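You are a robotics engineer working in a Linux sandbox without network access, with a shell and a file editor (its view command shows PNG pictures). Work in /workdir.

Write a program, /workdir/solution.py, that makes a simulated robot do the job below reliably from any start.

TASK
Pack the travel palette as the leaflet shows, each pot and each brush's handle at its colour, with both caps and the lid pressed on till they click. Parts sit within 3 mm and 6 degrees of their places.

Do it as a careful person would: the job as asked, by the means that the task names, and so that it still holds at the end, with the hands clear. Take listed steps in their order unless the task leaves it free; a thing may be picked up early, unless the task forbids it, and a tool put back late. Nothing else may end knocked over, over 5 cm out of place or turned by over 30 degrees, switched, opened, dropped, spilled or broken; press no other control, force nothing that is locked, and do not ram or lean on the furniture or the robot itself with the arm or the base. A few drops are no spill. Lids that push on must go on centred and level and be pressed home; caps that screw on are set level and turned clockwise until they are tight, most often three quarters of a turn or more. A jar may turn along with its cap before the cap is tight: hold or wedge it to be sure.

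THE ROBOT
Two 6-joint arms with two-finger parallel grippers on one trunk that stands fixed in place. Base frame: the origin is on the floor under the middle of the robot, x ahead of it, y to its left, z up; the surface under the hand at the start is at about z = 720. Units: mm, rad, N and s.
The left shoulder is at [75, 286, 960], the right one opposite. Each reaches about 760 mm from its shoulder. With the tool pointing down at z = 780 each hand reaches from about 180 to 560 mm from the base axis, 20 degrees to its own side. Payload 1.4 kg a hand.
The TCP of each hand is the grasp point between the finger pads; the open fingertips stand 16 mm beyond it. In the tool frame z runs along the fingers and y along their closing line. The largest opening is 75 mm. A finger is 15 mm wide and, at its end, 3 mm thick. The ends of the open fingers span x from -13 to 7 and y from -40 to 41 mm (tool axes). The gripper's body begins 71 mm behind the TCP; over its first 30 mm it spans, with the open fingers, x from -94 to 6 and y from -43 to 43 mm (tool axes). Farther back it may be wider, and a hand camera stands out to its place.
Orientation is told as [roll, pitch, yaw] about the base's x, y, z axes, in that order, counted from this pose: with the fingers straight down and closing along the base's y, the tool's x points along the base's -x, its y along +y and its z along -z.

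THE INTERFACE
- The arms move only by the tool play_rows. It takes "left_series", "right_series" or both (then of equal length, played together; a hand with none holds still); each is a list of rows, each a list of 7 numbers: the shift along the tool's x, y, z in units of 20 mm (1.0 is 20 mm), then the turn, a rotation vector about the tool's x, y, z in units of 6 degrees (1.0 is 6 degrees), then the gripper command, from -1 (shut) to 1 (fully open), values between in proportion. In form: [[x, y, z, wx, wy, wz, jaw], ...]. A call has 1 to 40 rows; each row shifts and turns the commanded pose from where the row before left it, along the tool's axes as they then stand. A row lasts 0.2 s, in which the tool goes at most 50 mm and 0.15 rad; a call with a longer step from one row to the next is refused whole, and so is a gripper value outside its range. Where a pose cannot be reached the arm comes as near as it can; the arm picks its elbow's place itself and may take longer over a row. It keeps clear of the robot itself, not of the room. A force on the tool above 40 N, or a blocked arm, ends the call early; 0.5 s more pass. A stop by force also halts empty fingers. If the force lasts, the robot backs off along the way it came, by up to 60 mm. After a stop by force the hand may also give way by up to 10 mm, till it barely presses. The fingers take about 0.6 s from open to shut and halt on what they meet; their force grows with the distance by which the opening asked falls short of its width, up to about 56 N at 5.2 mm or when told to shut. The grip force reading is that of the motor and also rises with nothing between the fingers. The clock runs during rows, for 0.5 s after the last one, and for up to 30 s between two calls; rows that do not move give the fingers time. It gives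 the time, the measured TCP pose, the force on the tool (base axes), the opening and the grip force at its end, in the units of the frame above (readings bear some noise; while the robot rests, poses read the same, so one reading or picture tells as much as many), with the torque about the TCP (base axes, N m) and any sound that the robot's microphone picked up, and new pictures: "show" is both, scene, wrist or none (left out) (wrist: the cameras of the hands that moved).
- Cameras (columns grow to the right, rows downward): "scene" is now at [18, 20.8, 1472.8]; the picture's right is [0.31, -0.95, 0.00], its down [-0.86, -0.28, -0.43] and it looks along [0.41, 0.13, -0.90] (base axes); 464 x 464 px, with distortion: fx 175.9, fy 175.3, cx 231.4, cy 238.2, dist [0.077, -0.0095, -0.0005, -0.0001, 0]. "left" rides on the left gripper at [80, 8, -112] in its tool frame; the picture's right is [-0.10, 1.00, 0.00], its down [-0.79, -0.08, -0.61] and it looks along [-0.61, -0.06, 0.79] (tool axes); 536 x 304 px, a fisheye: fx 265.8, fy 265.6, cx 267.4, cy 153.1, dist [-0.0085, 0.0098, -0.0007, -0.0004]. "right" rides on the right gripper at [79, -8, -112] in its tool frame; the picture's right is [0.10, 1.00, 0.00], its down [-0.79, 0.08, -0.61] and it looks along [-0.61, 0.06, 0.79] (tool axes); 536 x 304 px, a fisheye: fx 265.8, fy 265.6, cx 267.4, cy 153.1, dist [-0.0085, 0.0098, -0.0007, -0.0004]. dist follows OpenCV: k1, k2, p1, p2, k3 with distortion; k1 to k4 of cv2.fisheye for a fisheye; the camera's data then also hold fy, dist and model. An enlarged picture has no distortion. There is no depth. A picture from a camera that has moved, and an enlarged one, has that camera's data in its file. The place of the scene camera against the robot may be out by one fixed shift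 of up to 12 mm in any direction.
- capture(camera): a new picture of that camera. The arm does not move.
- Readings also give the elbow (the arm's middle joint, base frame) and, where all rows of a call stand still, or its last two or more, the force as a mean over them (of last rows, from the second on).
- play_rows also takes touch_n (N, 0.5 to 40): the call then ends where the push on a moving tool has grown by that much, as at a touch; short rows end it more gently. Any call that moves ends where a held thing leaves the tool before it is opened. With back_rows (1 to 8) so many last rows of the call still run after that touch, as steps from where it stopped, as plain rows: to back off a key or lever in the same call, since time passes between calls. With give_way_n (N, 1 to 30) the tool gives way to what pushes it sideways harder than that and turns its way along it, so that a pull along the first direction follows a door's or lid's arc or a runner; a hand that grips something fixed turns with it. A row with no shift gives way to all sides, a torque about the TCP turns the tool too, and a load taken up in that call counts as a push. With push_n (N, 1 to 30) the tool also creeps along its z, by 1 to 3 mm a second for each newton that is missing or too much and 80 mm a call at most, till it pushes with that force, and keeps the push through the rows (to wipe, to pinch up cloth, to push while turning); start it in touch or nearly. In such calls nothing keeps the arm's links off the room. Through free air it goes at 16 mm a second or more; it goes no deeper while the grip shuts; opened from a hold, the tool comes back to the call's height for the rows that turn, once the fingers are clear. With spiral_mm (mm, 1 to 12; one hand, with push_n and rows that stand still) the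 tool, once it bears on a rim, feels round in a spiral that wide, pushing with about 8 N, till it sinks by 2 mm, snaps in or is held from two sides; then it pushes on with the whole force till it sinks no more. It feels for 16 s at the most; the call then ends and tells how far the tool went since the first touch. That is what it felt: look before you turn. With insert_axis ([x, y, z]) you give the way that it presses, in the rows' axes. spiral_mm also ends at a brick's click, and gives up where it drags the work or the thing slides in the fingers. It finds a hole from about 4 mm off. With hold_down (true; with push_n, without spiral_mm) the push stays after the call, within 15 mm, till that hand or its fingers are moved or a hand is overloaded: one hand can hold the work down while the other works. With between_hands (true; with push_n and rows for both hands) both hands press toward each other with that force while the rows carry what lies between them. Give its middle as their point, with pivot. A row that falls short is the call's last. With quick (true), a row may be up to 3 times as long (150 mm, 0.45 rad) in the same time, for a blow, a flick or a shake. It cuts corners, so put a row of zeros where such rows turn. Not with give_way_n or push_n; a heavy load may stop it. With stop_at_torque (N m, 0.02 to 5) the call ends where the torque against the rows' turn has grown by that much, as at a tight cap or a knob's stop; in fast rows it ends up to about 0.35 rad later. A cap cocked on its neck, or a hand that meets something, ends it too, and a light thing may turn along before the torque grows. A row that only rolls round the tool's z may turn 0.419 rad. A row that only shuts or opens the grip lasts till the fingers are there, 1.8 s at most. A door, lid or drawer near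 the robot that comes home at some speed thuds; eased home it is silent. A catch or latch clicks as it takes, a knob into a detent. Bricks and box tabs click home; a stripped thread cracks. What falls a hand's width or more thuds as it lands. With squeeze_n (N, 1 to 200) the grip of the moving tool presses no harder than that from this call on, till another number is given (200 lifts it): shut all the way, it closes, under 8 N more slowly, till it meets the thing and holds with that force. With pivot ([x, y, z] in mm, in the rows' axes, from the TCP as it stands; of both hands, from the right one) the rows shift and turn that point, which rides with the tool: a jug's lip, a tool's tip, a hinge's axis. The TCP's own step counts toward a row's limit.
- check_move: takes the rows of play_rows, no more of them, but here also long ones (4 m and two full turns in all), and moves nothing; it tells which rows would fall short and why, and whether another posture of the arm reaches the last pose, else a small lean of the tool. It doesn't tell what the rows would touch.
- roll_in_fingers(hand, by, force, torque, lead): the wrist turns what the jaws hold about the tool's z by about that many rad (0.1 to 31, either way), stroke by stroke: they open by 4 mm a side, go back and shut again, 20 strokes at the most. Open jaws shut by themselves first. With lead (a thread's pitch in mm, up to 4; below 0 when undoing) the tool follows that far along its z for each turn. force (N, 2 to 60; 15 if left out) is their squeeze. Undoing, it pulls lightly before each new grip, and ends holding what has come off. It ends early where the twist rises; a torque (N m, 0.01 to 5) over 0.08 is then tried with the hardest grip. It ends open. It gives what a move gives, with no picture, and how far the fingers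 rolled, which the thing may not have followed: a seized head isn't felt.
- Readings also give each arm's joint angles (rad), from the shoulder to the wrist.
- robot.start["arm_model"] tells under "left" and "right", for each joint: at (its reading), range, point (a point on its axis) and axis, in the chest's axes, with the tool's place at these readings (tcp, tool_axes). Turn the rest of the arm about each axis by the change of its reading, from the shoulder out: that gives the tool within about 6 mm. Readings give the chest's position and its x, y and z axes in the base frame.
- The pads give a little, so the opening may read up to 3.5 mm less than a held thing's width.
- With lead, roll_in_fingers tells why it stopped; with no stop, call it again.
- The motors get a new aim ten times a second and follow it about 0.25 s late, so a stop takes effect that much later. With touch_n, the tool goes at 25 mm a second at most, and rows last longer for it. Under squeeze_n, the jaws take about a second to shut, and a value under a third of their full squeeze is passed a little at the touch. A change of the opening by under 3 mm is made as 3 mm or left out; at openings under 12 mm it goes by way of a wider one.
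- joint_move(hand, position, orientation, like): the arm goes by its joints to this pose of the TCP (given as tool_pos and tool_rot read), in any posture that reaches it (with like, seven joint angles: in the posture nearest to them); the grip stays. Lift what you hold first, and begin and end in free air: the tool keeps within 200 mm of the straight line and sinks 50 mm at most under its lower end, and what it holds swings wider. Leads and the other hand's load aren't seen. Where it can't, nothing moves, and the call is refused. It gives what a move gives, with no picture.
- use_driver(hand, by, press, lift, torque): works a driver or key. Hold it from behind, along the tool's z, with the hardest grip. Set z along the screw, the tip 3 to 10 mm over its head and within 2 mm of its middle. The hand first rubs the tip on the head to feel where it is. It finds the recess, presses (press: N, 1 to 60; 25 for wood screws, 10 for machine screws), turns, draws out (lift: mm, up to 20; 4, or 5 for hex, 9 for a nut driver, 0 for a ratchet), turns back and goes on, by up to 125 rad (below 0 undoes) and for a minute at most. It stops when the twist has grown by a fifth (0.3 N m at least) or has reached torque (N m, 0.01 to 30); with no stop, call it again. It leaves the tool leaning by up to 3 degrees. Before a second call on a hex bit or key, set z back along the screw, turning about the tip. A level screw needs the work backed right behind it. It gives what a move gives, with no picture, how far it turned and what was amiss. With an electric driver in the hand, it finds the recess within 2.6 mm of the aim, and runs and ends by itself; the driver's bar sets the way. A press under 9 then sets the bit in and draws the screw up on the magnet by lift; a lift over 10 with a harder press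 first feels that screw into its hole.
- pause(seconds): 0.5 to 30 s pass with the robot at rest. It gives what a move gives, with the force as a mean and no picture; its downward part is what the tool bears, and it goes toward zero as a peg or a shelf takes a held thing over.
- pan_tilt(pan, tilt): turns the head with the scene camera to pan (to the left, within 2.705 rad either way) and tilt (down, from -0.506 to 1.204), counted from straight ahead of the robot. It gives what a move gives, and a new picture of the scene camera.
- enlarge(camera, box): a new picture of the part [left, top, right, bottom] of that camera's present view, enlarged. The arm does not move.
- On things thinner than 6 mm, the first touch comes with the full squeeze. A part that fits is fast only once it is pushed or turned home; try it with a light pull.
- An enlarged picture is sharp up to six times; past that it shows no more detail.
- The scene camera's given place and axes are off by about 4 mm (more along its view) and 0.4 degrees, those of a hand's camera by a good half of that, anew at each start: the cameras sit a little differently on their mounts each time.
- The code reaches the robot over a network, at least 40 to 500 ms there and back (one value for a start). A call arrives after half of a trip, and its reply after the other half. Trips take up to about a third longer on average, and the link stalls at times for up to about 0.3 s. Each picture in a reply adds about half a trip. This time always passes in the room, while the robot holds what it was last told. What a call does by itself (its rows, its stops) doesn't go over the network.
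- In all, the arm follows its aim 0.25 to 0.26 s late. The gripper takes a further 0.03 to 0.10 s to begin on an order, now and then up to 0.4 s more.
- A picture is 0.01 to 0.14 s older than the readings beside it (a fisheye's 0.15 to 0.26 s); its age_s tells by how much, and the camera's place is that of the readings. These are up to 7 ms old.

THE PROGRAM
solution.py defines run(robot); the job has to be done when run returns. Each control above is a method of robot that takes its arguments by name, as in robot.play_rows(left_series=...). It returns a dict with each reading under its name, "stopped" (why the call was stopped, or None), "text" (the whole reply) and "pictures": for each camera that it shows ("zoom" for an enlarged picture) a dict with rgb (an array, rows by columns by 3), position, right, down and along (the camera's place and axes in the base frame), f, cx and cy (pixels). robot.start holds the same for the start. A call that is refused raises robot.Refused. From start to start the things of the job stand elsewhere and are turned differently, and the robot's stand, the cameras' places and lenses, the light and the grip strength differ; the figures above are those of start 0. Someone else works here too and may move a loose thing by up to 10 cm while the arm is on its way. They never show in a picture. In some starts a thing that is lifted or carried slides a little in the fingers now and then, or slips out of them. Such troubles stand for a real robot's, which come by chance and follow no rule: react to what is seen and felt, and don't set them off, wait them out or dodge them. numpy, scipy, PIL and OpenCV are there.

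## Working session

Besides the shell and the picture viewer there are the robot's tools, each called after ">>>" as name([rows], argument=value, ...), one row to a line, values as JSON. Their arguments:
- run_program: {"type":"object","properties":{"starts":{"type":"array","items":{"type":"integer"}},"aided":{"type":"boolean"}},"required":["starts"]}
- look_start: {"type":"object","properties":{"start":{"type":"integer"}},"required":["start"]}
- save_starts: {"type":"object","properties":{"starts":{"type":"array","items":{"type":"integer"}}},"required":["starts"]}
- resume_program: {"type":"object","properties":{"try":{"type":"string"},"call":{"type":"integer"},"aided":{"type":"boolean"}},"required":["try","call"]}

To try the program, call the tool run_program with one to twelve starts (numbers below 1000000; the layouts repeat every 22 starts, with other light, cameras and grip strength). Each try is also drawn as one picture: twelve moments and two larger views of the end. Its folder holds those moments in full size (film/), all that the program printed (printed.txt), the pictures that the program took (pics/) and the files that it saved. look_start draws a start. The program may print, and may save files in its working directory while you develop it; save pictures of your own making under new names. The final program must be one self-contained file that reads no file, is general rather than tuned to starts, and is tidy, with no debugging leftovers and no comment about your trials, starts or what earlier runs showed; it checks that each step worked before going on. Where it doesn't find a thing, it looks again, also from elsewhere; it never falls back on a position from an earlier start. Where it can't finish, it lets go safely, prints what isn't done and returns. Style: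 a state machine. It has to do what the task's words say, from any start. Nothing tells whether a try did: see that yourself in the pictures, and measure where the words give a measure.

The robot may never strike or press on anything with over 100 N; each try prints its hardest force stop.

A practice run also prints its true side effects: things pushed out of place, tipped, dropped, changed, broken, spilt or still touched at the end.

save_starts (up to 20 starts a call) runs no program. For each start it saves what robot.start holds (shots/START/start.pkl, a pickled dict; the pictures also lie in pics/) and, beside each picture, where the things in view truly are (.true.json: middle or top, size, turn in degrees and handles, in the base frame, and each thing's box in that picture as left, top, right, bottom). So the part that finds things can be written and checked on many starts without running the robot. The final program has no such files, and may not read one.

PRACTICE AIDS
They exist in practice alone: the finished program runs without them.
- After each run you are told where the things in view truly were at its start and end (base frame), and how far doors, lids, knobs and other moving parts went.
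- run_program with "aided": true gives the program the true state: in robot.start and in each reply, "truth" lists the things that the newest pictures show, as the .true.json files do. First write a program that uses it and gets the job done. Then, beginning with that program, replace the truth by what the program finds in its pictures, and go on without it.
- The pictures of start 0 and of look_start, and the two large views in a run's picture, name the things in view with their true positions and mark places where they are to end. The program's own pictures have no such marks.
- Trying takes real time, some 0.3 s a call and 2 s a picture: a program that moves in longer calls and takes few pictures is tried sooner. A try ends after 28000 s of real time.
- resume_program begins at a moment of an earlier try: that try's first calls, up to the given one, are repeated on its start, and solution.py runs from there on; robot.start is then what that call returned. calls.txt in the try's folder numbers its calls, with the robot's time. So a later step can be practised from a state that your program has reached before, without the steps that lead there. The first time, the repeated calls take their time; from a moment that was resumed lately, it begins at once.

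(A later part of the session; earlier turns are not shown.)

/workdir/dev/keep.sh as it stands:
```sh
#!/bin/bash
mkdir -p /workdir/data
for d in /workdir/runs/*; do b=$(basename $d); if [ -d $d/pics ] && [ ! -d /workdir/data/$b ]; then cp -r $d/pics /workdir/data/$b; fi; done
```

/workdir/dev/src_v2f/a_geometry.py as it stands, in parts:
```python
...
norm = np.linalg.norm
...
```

>>> run_program(starts=[880,881,882,883,884,885,886,887,888,889,890], aided=false)

```text
start 880: the program ran to its end; ended at 942 s after 679 calls; force stops 0; side effects: none; picture: runs/028_start880/film.png
truly, at the start (base frame, mm): cobalt blue pot middle [410.0, -177.0, 745.0], turned -118.0 degrees; lamp black pot middle [595.0, -232.0, 747.0], turned -90.0 degrees; sap green pot middle [465.0, -232.0, 747.0], turned -90.0 degrees; cadmium red pot middle [530.0, -165.0, 747.0], turned -90.0 degrees; titanium white pot middle [400.0, -232.0, 745.0], turned -90.0 degrees; burnt sienna pot middle [465.0, -165.0, 747.0], turned -90.0 degrees; raw sienna pot middle [673.0, -202.0, 738.0], turned -172.0 degrees; lemon yellow pot middle [540.0, -239.0, 747.0], turned -73.0 degrees; short flat brush middle [458.0, -66.0, 749.0], turned -90.0 degrees; fan blender brush middle [457.0, -19.0, 749.0], turned -90.0 degrees; sable brush middle [458.0, -111.0, 749.0], turned -90.0 degrees; blue pot cap middle [292.0, -166.0, 732.0], turned 1.0 degrees; white pot cap middle [307.0, -237.0, 735.0], turned 139.0 degrees; travel palette lid middle [465.0, 495.0, 753.0], turned 0.0 degrees; palette tray middle [465.0, 180.0, 742.0], turned -90.0 degrees; folded blue t-shirt middle [484.0, -464.0, 749.0], turned -89.0 degrees
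truly, at the end (base frame, mm): cobalt blue pot middle [541.0, 302.0, 749.0], turned -33.0 degrees; lamp black pot middle [541.0, 249.0, 751.0], turned -41.0 degrees; sap green pot middle [541.0, 194.0, 751.0], turned -54.0 degrees; cadmium red pot middle [540.0, 141.0, 751.0], turned 30.0 degrees; titanium white pot middle [390.0, 302.0, 749.0], turned -79.0 degrees; burnt sienna pot middle [390.0, 248.0, 751.0], turned -5.0 degrees; raw sienna pot middle [391.0, 196.0, 751.0], turned -136.0 degrees; lemon yellow pot middle [391.0, 140.0, 751.0], turned -24.0 degrees; short flat brush middle [467.0, 95.0, 748.0], turned -90.0 degrees; fan blender brush middle [466.0, 68.0, 748.0], turned -90.0 degrees; sable brush middle [466.0, 43.0, 748.0], turned -90.0 degrees; blue pot cap middle [541.0, 302.0, 764.0], turned -10.0 degrees; white pot cap middle [390.0, 302.0, 764.0], turned 174.0 degrees; travel palette lid middle [466.0, 180.0, 771.0], turned -90.0 degrees
The palette is packed.

start 881: the program ran to its end; ended at 809 s after 600 calls; force stops 0; side effects: none; picture: runs/028_start881/film.png
truly, at the start (base frame, mm): cobalt blue pot middle [350.0, -265.0, 745.0], turned -90.0 degrees; lamp black pot middle [545.0, -332.0, 747.0], turned -90.0 degrees; sap green pot middle [415.0, -332.0, 747.0], turned -90.0 degrees; cadmium red pot middle [480.0, -265.0, 747.0], turned -90.0 degrees; titanium white pot middle [350.0, -332.0, 745.0], turned -90.0 degrees; burnt sienna pot middle [415.0, -265.0, 747.0], turned -90.0 degrees; raw sienna pot middle [569.0, -278.0, 747.0], turned -173.0 degrees; lemon yellow pot middle [480.0, -332.0, 747.0], turned -90.0 degrees; short flat brush middle [408.0, -166.0, 749.0], turned -90.0 degrees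; fan blender brush middle [407.0, -119.0, 749.0], turned -90.0 degrees; sable brush middle [408.0, -211.0, 749.0], turned -90.0 degrees; blue pot cap middle [285.0, -265.0, 735.0], turned -90.0 degrees; white pot cap middle [241.0, -346.0, 732.0], turned -152.0 degrees; travel palette lid middle [389.0, 436.0, 752.0], turned -4.0 degrees; palette tray middle [415.0, 80.0, 742.0], turned -90.0 degrees; palette board middle [415.0, 80.0, 735.0], turned -90.0 degrees
truly, at the end (base frame, mm): cobalt blue pot middle [490.0, 202.0, 749.0], turned 54.0 degrees; lamp black pot middle [491.0, 148.0, 751.0], turned -102.0 degrees; sap green pot middle [491.0, 96.0, 751.0], turned -54.0 degrees; cadmium red pot middle [490.0, 40.0, 751.0], turned -55.0 degrees; titanium white pot middle [341.0, 202.0, 749.0], turned -30.0 degrees; burnt sienna pot middle [341.0, 149.0, 751.0], turned -66.0 degrees; raw sienna pot middle [340.0, 95.0, 751.0], turned -113.0 degrees; lemon yellow pot middle [341.0, 41.0, 751.0], turned -42.0 degrees; short flat brush middle [415.0, -5.0, 748.0], turned -90.0 degrees; fan blender brush middle [414.0, -31.0, 748.0], turned -90.0 degrees; sable brush middle [415.0, -57.0, 748.0], turned -90.0 degrees; blue pot cap middle [490.0, 202.0, 764.0], turned 30.0 degrees; white pot cap middle [341.0, 202.0, 764.0], turned 97.0 degrees; travel palette lid middle [415.0, 80.0, 771.0], turned -90.0 degrees
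The palette is packed.

start 882: the program ran to its end; ended at 836 s after 633 calls; force stops 0; side effects: none; picture: runs/028_start882/film.png
truly, at the start (base frame, mm): cobalt blue pot middle [350.0, -215.0, 745.0], turned -90.0 degrees; lamp black pot middle [566.0, -297.0, 747.0], turned -17.0 degrees; sap green pot middle [404.0, -294.0, 747.0], turned -44.0 degrees; cadmium red pot middle [480.0, -215.0, 747.0], turned -90.0 degrees; titanium white pot middle [326.0, -294.0, 745.0], turned -57.0 degrees; burnt sienna pot middle [415.0, -215.0, 747.0], turned -90.0 degrees; raw sienna pot middle [545.0, -215.0, 747.0], turned -90.0 degrees; lemon yellow pot middle [480.0, -282.0, 747.0], turned -90.0 degrees; short flat brush middle [408.0, -116.0, 749.0], turned -90.0 degrees; fan blender brush middle [407.0, -69.0, 749.0], turned -90.0 degrees; sable brush middle [408.0, -161.0, 749.0], turned -90.0 degrees; blue pot cap middle [294.0, -222.0, 735.0], turned 16.0 degrees; white pot cap middle [245.0, -293.0, 733.0], turned 123.0 degrees; travel palette lid middle [415.0, 445.0, 753.0], turned 0.0 degrees; palette tray middle [415.0, 130.0, 742.0], turned -90.0 degrees; palette board middle [415.0, 130.0, 735.0], turned -90.0 degrees
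truly, at the end (base frame, mm): cobalt blue pot middle [491.0, 252.0, 749.0], turned -67.0 degrees; lamp black pot middle [491.0, 199.0, 751.0], turned 67.0 degrees; sap green pot middle [491.0, 144.0, 751.0], turned -44.0 degrees; cadmium red pot middle [491.0, 91.0, 751.0], turned -66.0 degrees; titanium white pot middle [341.0, 253.0, 749.0], turned 39.0 degrees; burnt sienna pot middle [341.0, 199.0, 751.0], turned -42.0 degrees; raw sienna pot middle [341.0, 144.0, 751.0], turned -66.0 degrees; lemon yellow pot middle [340.0, 90.0, 751.0], turned -42.0 degrees; short flat brush middle [414.0, 44.0, 748.0], turned -90.0 degrees; fan blender brush middle [416.0, 19.0, 748.0], turned -90.0 degrees; sable brush middle [415.0, -7.0, 748.0], turned -90.0 degrees; blue pot cap middle [491.0, 252.0, 764.0], turned 104.0 degrees; white pot cap middle [341.0, 253.0, 764.0], turned -152.0 degrees; travel palette lid middle [415.0, 130.0, 771.0], turned -90.0 degrees; folded blue t-shirt middle [434.0, -514.0, 749.0], turned -89.0 degrees
The palette is packed.

start 883: the program ran to its end; ended at 1014 s after 698 calls; force stops 0; side effects: none; picture: runs/028_start883/film.png
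truly, at the start (base frame, mm): cobalt blue pot middle [400.0, -215.0, 745.0], turned -90.0 degrees; lamp black pot middle [595.0, -282.0, 747.0], turned -90.0 degrees; sap green pot middle [465.0, -282.0, 747.0], turned -90.0 degrees; cadmium red pot middle [530.0, -215.0, 747.0], turned -90.0 degrees; titanium white pot middle [388.0, -299.0, 745.0], turned 87.0 degrees; burnt sienna pot middle [465.0, -215.0, 747.0], turned -90.0 degrees; raw sienna pot middle [596.0, -194.0, 747.0], turned -86.0 degrees; lemon yellow pot middle [530.0, -282.0, 747.0], turned -90.0 degrees; short flat brush middle [458.0, -116.0, 749.0], turned -90.0 degrees; fan blender brush middle [457.0, -69.0, 749.0], turned -90.0 degrees; sable brush middle [458.0, -161.0, 749.0], turned -90.0 degrees; blue pot cap middle [293.0, -216.0, 732.0], turned 19.0 degrees; white pot cap middle [335.0, -282.0, 735.0], turned -90.0 degrees; travel palette lid middle [465.0, 445.0, 753.0], turned 0.0 degrees; palette tray middle [465.0, 130.0, 742.0], turned -90.0 degrees; palette board middle [465.0, 130.0, 735.0], turned -90.0 degrees
truly, at the end (base frame, mm): cobalt blue pot middle [540.0, 252.0, 749.0], turned -54.0 degrees; lamp black pot middle [540.0, 198.0, 751.0], turned -42.0 degrees; sap green pot middle [540.0, 144.0, 751.0], turned -42.0 degrees; cadmium red pot middle [539.0, 90.0, 751.0], turned -78.0 degrees; titanium white pot middle [390.0, 252.0, 749.0], turned 112.0 degrees; burnt sienna pot middle [390.0, 198.0, 751.0], turned -42.0 degrees; raw sienna pot middle [390.0, 145.0, 751.0], turned -50.0 degrees; lemon yellow pot middle [390.0, 92.0, 751.0], turned -42.0 degrees; short flat brush middle [465.0, 45.0, 748.0], turned -90.0 degrees; fan blender brush middle [465.0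, 19.0, 748.0], turned -90.0 degrees; sable brush middle [465.0, -6.0, 748.0], turned -90.0 degrees; blue pot cap middle [540.0, 252.0, 764.0], turned 102.0 degrees; white pot cap middle [390.0, 252.0, 764.0], turned -51.0 degrees; travel palette lid middle [465.0, 130.0, 771.0], turned -90.0 degrees
The palette is packed.

start 884: the program ran to its end; ended at 1002 s after 740 calls; force stops 0; side effects: none; picture: runs/028_start884/film.png
truly, at the start (base frame, mm): cobalt blue pot middle [450.0, -115.0, 745.0], turned -90.0 degrees; lamp black pot middle [645.0, -182.0, 747.0], turned -90.0 degrees; sap green pot middle [515.0, -182.0, 747.0], turned -90.0 degrees; cadmium red pot middle [580.0, -115.0, 747.0], turned -90.0 degrees; titanium white pot middle [467.0, -196.0, 745.0], turned 86.0 degrees; burnt sienna pot middle [515.0, -115.0, 747.0], turned -90.0 degrees; raw sienna pot middle [714.0, -85.0, 738.0], turned -163.0 degrees; lemon yellow pot middle [580.0, -182.0, 747.0], turned -90.0 degrees; short flat brush middle [508.0, -16.0, 749.0], turned -90.0 degrees; fan blender brush middle [507.0, 31.0, 749.0], turned -90.0 degrees; sable brush middle [508.0, -61.0, 749.0], turned -90.0 degrees; blue pot cap middle [366.0, -99.0, 735.0], turned 30.0 degrees; white pot cap middle [355.0, -205.0, 732.0], turned -13.0 degrees; travel palette lid middle [515.0, 545.0, 753.0], turned 0.0 degrees; palette tray middle [515.0, 230.0, 742.0], turned -90.0 degrees; palette board middle [515.0, 230.0, 735.0], turned -90.0 degrees
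truly, at the end (base frame, mm): cobalt blue pot middle [589.0, 353.0, 749.0], turned -78.0 degrees; lamp black pot middle [590.0, 298.0, 751.0], turned -14.0 degrees; sap green pot middle [591.0, 245.0, 751.0], turned 7.0 degrees; cadmium red pot middle [591.0, 191.0, 751.0], turned 6.0 degrees; titanium white pot middle [440.0, 353.0, 749.0], turned 132.0 degrees; burnt sienna pot middle [441.0, 298.0, 751.0], turned -41.0 degrees; raw sienna pot middle [440.0, 245.0, 751.0], turned -43.0 degrees; lemon yellow pot middle [441.0, 191.0, 751.0], turned 31.0 degrees; short flat brush middle [516.0, 146.0, 748.0], turned -90.0 degrees; fan blender brush middle [515.0, 118.0, 748.0], turned -90.0 degrees; sable brush middle [515.0, 93.0, 748.0], turned -90.0 degrees; blue pot cap middle [589.0, 353.0, 764.0], turned 90.0 degrees; white pot cap middle [440.0, 353.0, 764.0], turned 94.0 degrees; travel palette lid middle [515.0, 230.0, 771.0], turned -90.0 degrees
The palette is packed.

start 885: the program ran to its end; ended at 1172 s after 717 calls; force stops 0; side effects: none; picture: runs/028_start885/film.png
truly, at the start (base frame, mm): cobalt blue pot middle [347.0, -278.0, 745.0], turned 93.0 degrees; lamp black pot middle [626.0, -353.0, 737.0], turned 84.0 degrees; sap green pot middle [415.0, -332.0, 747.0], turned -90.0 degrees; cadmium red pot middle [480.0, -265.0, 747.0], turned -90.0 degrees; titanium white pot middle [350.0, -332.0, 745.0], turned -90.0 degrees; burnt sienna pot middle [415.0, -265.0, 747.0], turned -90.0 degrees; raw sienna pot middle [617.0, -263.0, 738.0], turned -120.0 degrees; lemon yellow pot middle [480.0, -332.0, 747.0], turned -90.0 degrees; short flat brush middle [408.0, -166.0, 749.0], turned -90.0 degrees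; fan blender brush middle [407.0, -119.0, 749.0], turned -90.0 degrees; sable brush middle [408.0, -211.0, 749.0], turned -90.0 degrees; blue pot cap middle [266.0, -242.0, 735.0], turned 147.0 degrees; white pot cap middle [285.0, -332.0, 735.0], turned -90.0 degrees; travel palette lid middle [415.0, 395.0, 753.0], turned 0.0 degrees; palette tray middle [415.0, 80.0, 742.0], turned -90.0 degrees; palette board middle [415.0, 80.0, 735.0], turned -90.0 degrees
truly, at the end (base frame, mm): cobalt blue pot middle [490.0, 202.0, 749.0], turned -146.0 degrees; lamp black pot middle [491.0, 148.0, 751.0], turned 142.0 degrees; sap green pot middle [489.0, 95.0, 751.0], turned -54.0 degrees; cadmium red pot middle [491.0, 41.0, 751.0], turned -66.0 degrees; titanium white pot middle [340.0, 204.0, 749.0], turned -34.0 degrees; burnt sienna pot middle [339.0, 148.0, 751.0], turned -42.0 degrees; raw sienna pot middle [341.0, 95.0, 751.0], turned -84.0 degrees; lemon yellow pot middle [340.0, 40.0, 751.0], turned -42.0 degrees; short flat brush middle [416.0, -5.0, 748.0], turned -90.0 degrees; fan blender brush middle [413.0, -32.0, 748.0], turned -90.0 degrees; sable brush middle [415.0, -57.0, 748.0], turned -90.0 degrees; blue pot cap middle [490.0, 202.0, 764.0], turned 52.0 degrees; white pot cap middle [340.0, 204.0, 764.0], turned 30.0 degrees; travel palette lid middle [415.0, 80.0, 771.0], turned -90.0 degrees
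Trouble in lift_again: the white pot cap doesn't go into its place
The palette is packed.

start 886: the program ran to its end; ended at 1079 s after 689 calls; force stops 0; side effects: none; picture: runs/028_start886/film.png
truly, at the start (base frame, mm): cobalt blue pot middle [400.0, -115.0, 745.0], turned -90.0 degrees; lamp black pot middle [619.0, -190.0, 747.0], turned 147.0 degrees; sap green pot middle [465.0, -182.0, 747.0], turned -90.0 degrees; cadmium red pot middle [545.0, -128.0, 747.0], turned 2.0 degrees; titanium white pot middle [400.0, -182.0, 745.0], turned -90.0 degrees; burnt sienna pot middle [465.0, -115.0, 747.0], turned -90.0 degrees; raw sienna pot middle [671.0, -125.0, 737.0], turned 80.0 degrees; lemon yellow pot middle [530.0, -182.0, 747.0], turned -90.0 degrees; short flat brush middle [458.0, -16.0, 749.0], turned -90.0 degrees; fan blender brush middle [457.0, 31.0, 749.0], turned -90.0 degrees; sable brush middle [458.0, -61.0, 749.0], turned -90.0 degrees; blue pot cap middle [335.0, -115.0, 735.0], turned -90.0 degrees; white pot cap middle [335.0, -182.0, 735.0], turned -90.0 degrees; travel palette lid middle [465.0, 545.0, 753.0], turned 0.0 degrees; palette tray middle [465.0, 230.0, 742.0], turned -90.0 degrees; palette board middle [465.0, 230.0, 735.0], turned -90.0 degrees
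truly, at the end (base frame, mm): cobalt blue pot middle [539.0, 352.0, 749.0], turned -78.0 degrees; lamp black pot middle [540.0, 298.0, 751.0], turned -128.0 degrees; sap green pot middle [541.0, 244.0, 751.0], turned -5.0 degrees; cadmium red pot middle [540.0, 190.0, 751.0], turned 110.0 degrees; titanium white pot middle [390.0, 353.0, 749.0], turned 54.0 degrees; burnt sienna pot middle [391.0, 299.0, 751.0], turned -42.0 degrees; raw sienna pot middle [390.0, 244.0, 751.0], turned 107.0 degrees; lemon yellow pot middle [391.0, 190.0, 751.0], turned 66.0 degrees; short flat brush middle [465.0, 144.0, 748.0], turned -90.0 degrees; fan blender brush middle [465.0, 119.0, 748.0], turned -90.0 degrees; sable brush middle [467.0, 92.0, 748.0], turned -90.0 degrees; blue pot cap middle [539.0, 352.0, 764.0], turned -19.0 degrees; white pot cap middle [390.0, 353.0, 764.0], turned -138.0 degrees; travel palette lid middle [465.0, 230.0, 771.0], turned -90.0 degrees
The palette is packed.

start 887: the program ran to its end; ended at 868 s after 581 calls; force stops 0; side effects: none; picture: runs/028_start887/film.png
truly, at the start (base frame, mm): cobalt blue pot middle [350.0, -65.0, 745.0], turned -90.0 degrees; lamp black pot middle [545.0, -132.0, 747.0], turned -90.0 degrees; sap green pot middle [415.0, -132.0, 747.0], turned -90.0 degrees; cadmium red pot middle [480.0, -65.0, 747.0], turned -90.0 degrees; titanium white pot middle [350.0, -132.0, 745.0], turned -90.0 degrees; burnt sienna pot middle [415.0, -65.0, 747.0], turned -90.0 degrees; raw sienna pot middle [560.0, -46.0, 747.0], turned -37.0 degrees; lemon yellow pot middle [480.0, -132.0, 747.0], turned -90.0 degrees; short flat brush middle [408.0, 34.0, 749.0], turned -90.0 degrees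; fan blender brush middle [407.0, 81.0, 749.0], turned -90.0 degrees; sable brush middle [408.0, -11.0, 749.0], turned -90.0 degrees; blue pot cap middle [267.0, -30.0, 735.0], turned -136.0 degrees; white pot cap middle [263.0, -160.0, 733.0], turned -88.0 degrees; travel palette lid middle [415.0, 595.0, 753.0], turned 0.0 degrees; palette tray middle [415.0, 280.0, 742.0], turned -90.0 degrees; palette board middle [415.0, 280.0, 735.0], turned -90.0 degrees
truly, at the end (base frame, mm): cobalt blue pot middle [491.0, 402.0, 749.0], turned -78.0 degrees; lamp black pot middle [491.0, 348.0, 751.0], turned 42.0 degrees; sap green pot middle [491.0, 295.0, 751.0], turned -42.0 degrees; cadmium red pot middle [491.0, 241.0, 751.0], turned -19.0 degrees; titanium white pot middle [340.0, 403.0, 749.0], turned 30.0 degrees; burnt sienna pot middle [341.0, 349.0, 751.0], turned -41.0 degrees; raw sienna pot middle [340.0, 294.0, 751.0], turned 83.0 degrees; lemon yellow pot middle [341.0, 240.0, 751.0], turned 78.0 degrees; short flat brush middle [415.0, 194.0, 748.0], turned -90.0 degrees; fan blender brush middle [415.0, 169.0, 748.0], turned -90.0 degrees; sable brush middle [413.0, 143.0, 748.0], turned -90.0 degrees; blue pot cap middle [491.0, 402.0, 764.0], turned -64.0 degrees; white pot cap middle [340.0, 403.0, 764.0], turned -43.0 degrees; travel palette lid middle [415.0, 280.0, 771.0], turned -90.0 degrees
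The palette is packed.

start 888: the program ran to its end; ended at 928 s after 651 calls; force stops 0; side effects: none; picture: runs/028_start888/film.png
truly, at the start (base frame, mm): cobalt blue pot middle [400.0, -65.0, 745.0], turned -90.0 degrees; lamp black pot middle [595.0, -132.0, 747.0], turned -90.0 degrees; sap green pot middle [465.0, -132.0, 747.0], turned -90.0 degrees; cadmium red pot middle [530.0, -65.0, 747.0], turned -90.0 degrees; titanium white pot middle [400.0, -132.0, 745.0], turned -90.0 degrees; burnt sienna pot middle [465.0, -65.0, 747.0], turned -90.0 degrees; raw sienna pot middle [622.0, -40.0, 747.0], turned -165.0 degrees; lemon yellow pot middle [530.0, -132.0, 747.0], turned -90.0 degrees; short flat brush middle [457.0, 34.0, 749.0], turned -90.0 degrees; fan blender brush middle [457.0, 81.0, 749.0], turned -90.0 degrees; sable brush middle [458.0, -11.0, 749.0], turned -90.0 degrees; blue pot cap middle [315.0, -67.0, 735.0], turned 119.0 degrees; white pot cap middle [349.0, -143.0, 735.0], turned -9.0 degrees; travel palette lid middle [465.0, 595.0, 753.0], turned 0.0 degrees; palette tray middle [465.0, 280.0, 742.0], turned -90.0 degrees; palette board middle [465.0, 280.0, 735.0], turned -90.0 degrees
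truly, at the end (base frame, mm): cobalt blue pot middle [540.0, 402.0, 749.0], turned -30.0 degrees; lamp black pot middle [540.0, 348.0, 751.0], turned -6.0 degrees; sap green pot middle [541.0, 294.0, 751.0], turned 16.0 degrees; cadmium red pot middle [541.0, 241.0, 751.0], turned -20.0 degrees; titanium white pot middle [391.0, 402.0, 749.0], turned -77.0 degrees; burnt sienna pot middle [391.0, 349.0, 751.0], turned -42.0 degrees; raw sienna pot middle [390.0, 295.0, 751.0], turned -117.0 degrees; lemon yellow pot middle [391.0, 239.0, 751.0], turned 43.0 degrees; short flat brush middle [466.0, 194.0, 748.0], turned -90.0 degrees; fan blender brush middle [466.0, 168.0, 748.0], turned -90.0 degrees; sable brush middle [466.0, 143.0, 748.0], turned -90.0 degrees; blue pot cap middle [540.0, 402.0, 764.0], turned -133.0 degrees; white pot cap middle [391.0, 402.0, 764.0], turned 64.0 degrees; travel palette lid middle [466.0, 280.0, 771.0], turned -90.0 degrees
The palette is packed.

start 889: the program ran to its end; ended at 924 s after 620 calls; force stops 0; side effects: none; picture: runs/028_start889/film.png
truly, at the start (base frame, mm): cobalt blue pot middle [350.0, -215.0, 745.0], turned -90.0 degrees; lamp black pot middle [565.0, -285.0, 747.0], turned -36.0 degrees; sap green pot middle [414.0, -295.0, 747.0], turned -52.0 degrees; cadmium red pot middle [540.0, -205.0, 747.0], turned -80.0 degrees; titanium white pot middle [350.0, -282.0, 745.0], turned -90.0 degrees; burnt sienna pot middle [464.0, -214.0, 747.0], turned -135.0 degrees; raw sienna pot middle [611.0, -214.0, 738.0], turned 77.0 degrees; lemon yellow pot middle [505.0, -289.0, 747.0], turned -74.0 degrees; short flat brush middle [408.0, -116.0, 749.0], turned -90.0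 degrees; fan blender brush middle [407.0, -69.0, 749.0], turned -90.0 degrees; sable brush middle [408.0, -161.0, 749.0], turned -90.0 degrees; blue pot cap middle [285.0, -215.0, 735.0], turned -90.0 degrees; white pot cap middle [285.0, -282.0, 735.0], turned -90.0 degrees; travel palette lid middle [415.0, 445.0, 753.0], turned 0.0 degrees; palette tray middle [415.0, 130.0, 742.0], turned -90.0 degrees; palette board middle [415.0, 130.0, 735.0], turned -90.0 degrees
truly, at the end (base frame, mm): cobalt blue pot middle [490.0, 252.0, 749.0], turned -18.0 degrees; lamp black pot middle [490.0, 198.0, 751.0], turned 157.0 degrees; sap green pot middle [490.0, 143.0, 751.0], turned 68.0 degrees; cadmium red pot middle [490.0, 90.0, 751.0], turned -56.0 degrees; titanium white pot middle [339.0, 251.0, 749.0], turned -17.0 degrees; burnt sienna pot middle [340.0, 198.0, 751.0], turned -87.0 degrees; raw sienna pot middle [340.0, 145.0, 751.0], turned 101.0 degrees; lemon yellow pot middle [339.0, 89.0, 751.0], turned -29.0 degrees; short flat brush middle [414.0, 44.0, 748.0], turned -90.0 degrees; fan blender brush middle [415.0, 18.0, 748.0], turned -90.0 degrees; sable brush middle [415.0, -8.0, 748.0], turned -90.0 degrees; blue pot cap middle [490.0, 252.0, 764.0], turned -138.0 degrees; white pot cap middle [339.0, 251.0, 764.0], turned -42.0 degrees; travel palette lid middle [414.0, 129.0, 771.0], turned -90.0 degrees
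The palette is packed.

start 890: the program ran to its end; ended at 1228 s after 718 calls; force stops 0; side effects: none; picture: runs/028_start890/film.png
truly, at the start (base frame, mm): cobalt blue pot middle [424.0, -259.0, 745.0], turned 54.0 degrees; lamp black pot middle [645.0, -332.0, 747.0], turned -90.0 degrees; sap green pot middle [515.0, -332.0, 747.0], turned -90.0 degrees; cadmium red pot middle [579.0, -251.0, 747.0], turned 79.0 degrees; titanium white pot middle [462.0, -342.0, 745.0], turned -122.0 degrees; burnt sienna pot middle [515.0, -265.0, 747.0], turned -90.0 degrees; raw sienna pot middle [720.0, -243.0, 738.0], turned -87.0 degrees; lemon yellow pot middle [580.0, -332.0, 747.0], turned -90.0 degrees; short flat brush middle [508.0, -166.0, 749.0], turned -90.0 degrees; fan blender brush middle [507.0, -119.0, 749.0], turned -90.0 degrees; sable brush middle [508.0, -211.0, 749.0], turned -90.0 degrees; blue pot cap middle [358.0, -275.0, 735.0], turned -31.0 degrees; white pot cap middle [385.0, -332.0, 735.0], turned -90.0 degrees; travel palette lid middle [515.0, 395.0, 753.0], turned 0.0 degrees; palette tray middle [515.0, 80.0, 742.0], turned -90.0 degrees; palette board middle [515.0, 80.0, 735.0], turned -90.0 degrees
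truly, at the end (base frame, mm): cobalt blue pot middle [591.0, 202.0, 749.0], turned 42.0 degrees; lamp black pot middle [590.0, 147.0, 751.0], turned -54.0 degrees; sap green pot middle [591.0, 94.0, 751.0], turned -55.0 degrees; cadmium red pot middle [591.0, 42.0, 751.0], turned 54.0 degrees; titanium white pot middle [441.0, 202.0, 749.0], turned -121.0 degrees; burnt sienna pot middle [441.0, 148.0, 751.0], turned -67.0 degrees; raw sienna pot middle [439.0, 95.0, 751.0], turned -63.0 degrees; lemon yellow pot middle [440.0, 40.0, 751.0], turned -54.0 degrees; short flat brush middle [517.0, -5.0, 748.0], turned -90.0 degrees; fan blender brush middle [514.0, -32.0, 748.0], turned -90.0 degrees; sable brush middle [514.0, -58.0, 748.0], turned -90.0 degrees; blue pot cap middle [591.0, 202.0, 764.0], turned -31.0 degrees; white pot cap middle [441.0, 202.0, 764.0], turned -91.0 degrees; travel palette lid middle [515.0, 80.0, 771.0], turned 90.0 degrees
Trouble in grasp: the cadmium red pot isn't between the fingers
Trouble in grasp: the cadmium red pot isn't between the fingers
The palette is packed.
```

```bash
cd /workdir/dev; ./keep.sh; ls ../runs/028_start885; cat > m1.py <<'E'
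import numpy as np, sys
# start: blue black green red white burnt raw yellow flat fan sable bluecap whitecap lid (x y each)
wy=122.56-54.07*np.arange(4)
G=np.array([(75,y) for y in wy]+[(-75,y) for y in wy]+[(0,-85.63),(0,-111.6),(0,-137.6),(75,wy[0]),(-75,wy[0]),(0,0)])
N='blue black green red white burnt raw yellow flat fan sable bcap wcap lid'.split()
for l in open(sys.argv[1]):
    v=np.array(l.split(),float); p=v[1:].reshape(-1,2); e=np.linalg.norm(p-p[-1]-G,axis=1)
    print(int(v[0]),'worst %.1f %s'%(e.max(),N[e.argmax()]),'pots %.1f'%e[:8].max(),'brushes',e[8:11].round(1))
E
cat > end028.txt <<'E'
880 541 302 541 249 541 194 540 141 390 302 390 248 391 196 391 140 467 95 466 68 466 43 541 302 390 302 466 180
881 490 202 491 148 491 96 490 40 341 202 341 149 340 95 341 41 415 -5 414 -31 415 -57 490 202 341 202 415 80
882 491 252 491 199 491 144 491 91 341 253 341 199 341 144 340 90 414 44 416 19 415 -7 491 252 341 253 415 130
883 540 252 540 198 540 144 539 90 390 252 390 198 390 145 390 92 465 45 465 19 465 -6 540 252 390 252 465 130
884 589 353 590 298 591 245 591 191 440 353 441 298 440 245 441 191 516 146 515 118 515 93 589 353 440 353 515 230
885 490 202 491 148 489 95 491 41 340 204 339 148 341 95 340 40 416 -5 413 -32 415 -57 490 202 340 204 415 80
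886 539 352 540 298 541 244 540 190 390 353 391 299 390 244 391 190 465 144 465 119 467 92 539 352 390 353 465 230
887 491 402 491 348 491 295 491 241 340 403 341 349 340 294 341 240 415 194 415 169 413 143 491 402 340 403 415 280
888 540 402 540 348 541 294 541 241 391 402 391 349 390 295 391 239 466 194 466 168 466 143 540 402 391 402 466 280
889 490 252 490 198 490 143 490 90 339 251 340 198 340 145 339 89 414 44 415 18 415 -8 490 252 339 251 414 129
890 591 202 590 147 591 94 591 42 441 202 441 148 439 95 440 40 517 -5 514 -32 514 -58 591 202 441 202 515 80
E
python m1.py end028.txt; head -c 1200 ../runs/028_start885/calls.txt; ls ../runs/028_start885/pics | wc -l; cat rp.py | head -40; cat mksnap.py
```

```text
calls.txt
film
film.png
pics
printed.txt
solution.py
880 worst 1.6 raw pots 1.6 brushes [1.2 0.4 0.6]
881 worst 1.9 green pots 1.9 brushes [0.6 1.2 0.6]
882 worst 1.2 red pots 1.2 brushes [1.1 1.2 0.6]
883 worst 1.7 yellow pots 1.7 brushes [0.6 0.6 1.6]
884 worst 1.9 flat pots 1.2 brushes [1.9 0.4 0.6]
885 worst 2.0 fan pots 1.4 brushes [1.2 2.  0.6]
886 worst 2.0 sable pots 1.1 brushes [0.4 0.6 2. ]
887 worst 2.1 sable pots 1.2 brushes [0.4 0.6 2.1]
888 worst 1.3 yellow pots 1.3 brushes [0.4 0.4 0.6]
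889 worst 1.9 raw pots 1.9 brushes [0.6 1.2 1.2]
890 worst 2.1 flat pots 1.9 brushes [2.1 1.1 1.1]
1 6.8 s play_rows
2 10.8 s play_rows
3 12.2 s pan_tilt
4 12.6 s enlarge
5 14.2 s pan_tilt
6 14.6 s enlarge
7 15.1 s enlarge
8 15.5 s enlarge
9 15.9 s enlarge
10 26.0 s play_rows
11 33.7 s play_rows
12 34.0 s enlarge
13 36.1 s play_rows
14 36.4 s enlarge
15 39.5 s play_rows
16 39.8 s enlarge
17 42.8 s play_rows
18 43.0 s enlarge
19 47.0 s play_rows
20 47.2 s enlarge
21 49.0 s play_rows
22 50.6 s play_rows
23 50.9 s enlarge
24 52.5 s play_rows
25 53.7 s play_rows
26 54.9 s play_rows
27 56.9 s play_rows
28 61.6 s play_rows
29 61.9 s enlarge
30 63.8 s play_rows
31 65.2 s play_rows
32 66.4 s play_rows
33 66.7 s enlarge
34 68.2 s play_rows
35 69.4 s play_rows
36 70.6 s play_rows
37 70.8 s enlarge
38 72.3 s play_rows
39 73.5 s play_rows
40 74.7 s play_rows
41 75.9 s play_rows
42 77.1 s play_rows
43 78.2 s play_rows
44 79.4 s play_rows
45 80.6 s play_rows
46 81.9 s play_rows
47 83.1 s play_rows
48 84.3 s play_rows
49 85.6 s play_rows
50 87.0 s play_rows
51 88.6 s play_rows
52 88.9 s enlarge
53 95.8 s play_rows
54 96.0 s enlarge
55 97.8 s play_rows
56 99.4 s play_rows
57 99.6 s enlarge
58 101.1 s play_rows
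59 102.3 s play_rows
60 103.4 s play_rows
61 105.6 s play_rows
62 111.6 s play_rows
6274
"""replay(run, upto): re-runs a try's own solution.py on its logged replies; returns its globals."""
import glob,pickle,cv2,numpy as np,io,contextlib,sys
from mont import mont,lab
class Stop(BaseException): pass
def getlog(run):
    d=sorted(glob.glob('/workdir/runs/%s'%run))[-1]; st,L=pickle.load(open(d+'/log.pkl','rb'))
    fs=[f for f in sorted(glob.glob(d+'/pics/*.png') or glob.glob(d.replace('/runs/','/data/')+'/*.png'),key=lambda f:int(f.split('/')[-1].split('_')[0])) if '/000_' not in f]
    for l in L:
        if not isinstance(l[2],str):
            for p in l[2]['pictures'].values(): p['file']=fs.pop(0) if fs else None
    return d,st,L
def rd(b):
    im=np.ascontiguousarray(cv2.imread(b['file'])[:,:,::-1]); assert int(im.sum())==b['rgb'],b['file']; return im
def dec(c):
    c=dict(c); c['pictures']={a:{**b,'rgb':rd(b)} for a,b in c['pictures'].items()}; return c
class Fake:
    replay=1
    class Refused(Exception): pass
    def __init__(s,st,L,upto): s.start=st; s.L=L; s.i=0; s.upto=upto
    def __getattr__(s,name):
        def call(**k):
            if s.i>=min(s.upto,len(s.L)): raise Stop
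            n,_,c=s.L[s.i]; s.i+=1
            if n!=name: print('DIVERGED at',s.i,n,name,file=sys.stderr); raise Stop
            if isinstance(c,str): raise s.Refused(c)
            return dec(c)
        return call
def replay(run,upto=10**9,hook=None,quiet=True,new=False):
    d,st,L=getlog(run); G={'__name__':'sol'}
    src=''.join(open(f).read() for f in sorted(glob.glob('/workdir/dev/src/*.py'))+['/workdir/dev/z_debug.py']) if new else open(d+'/solution.py').read()
    import types; m=types.ModuleType('sol'); sys.modules['sol']=m; G=m.__dict__
    exec(compile(src,'sol','exec'),G); G['VIEWS']={}; f=Fake(st,L,upto); init=G['View'].__init__
    def vi(s,*a,**k): init(s,*a,**k); s.n=f.i; G['VIEWS'][f.i]=s; [G['VIEWS'].pop(k) for k in list(G['VIEWS'])[:-4]]
    G['View'].__init__=vi; G['FAKE']=f
    if hook: hook(G)
    try:
        with contextlib.redirect_stdout(io.StringIO() if quiet else sys.stdout): G['run'](f)
    except Stop: pass
    return G
def dots(im,px,col=(255,0,0),k=2,r=8):
from rp import *
G=replay(sys.argv[1],new=True); pickle.dump(G['_SNAP'],open('/workdir/runs/%s/snap.pkl'%sys.argv[1],'wb')); print(sys.argv[1],len(G['_SNAP']),G['FAKE'].i,len(G['FAKE'].L))
```

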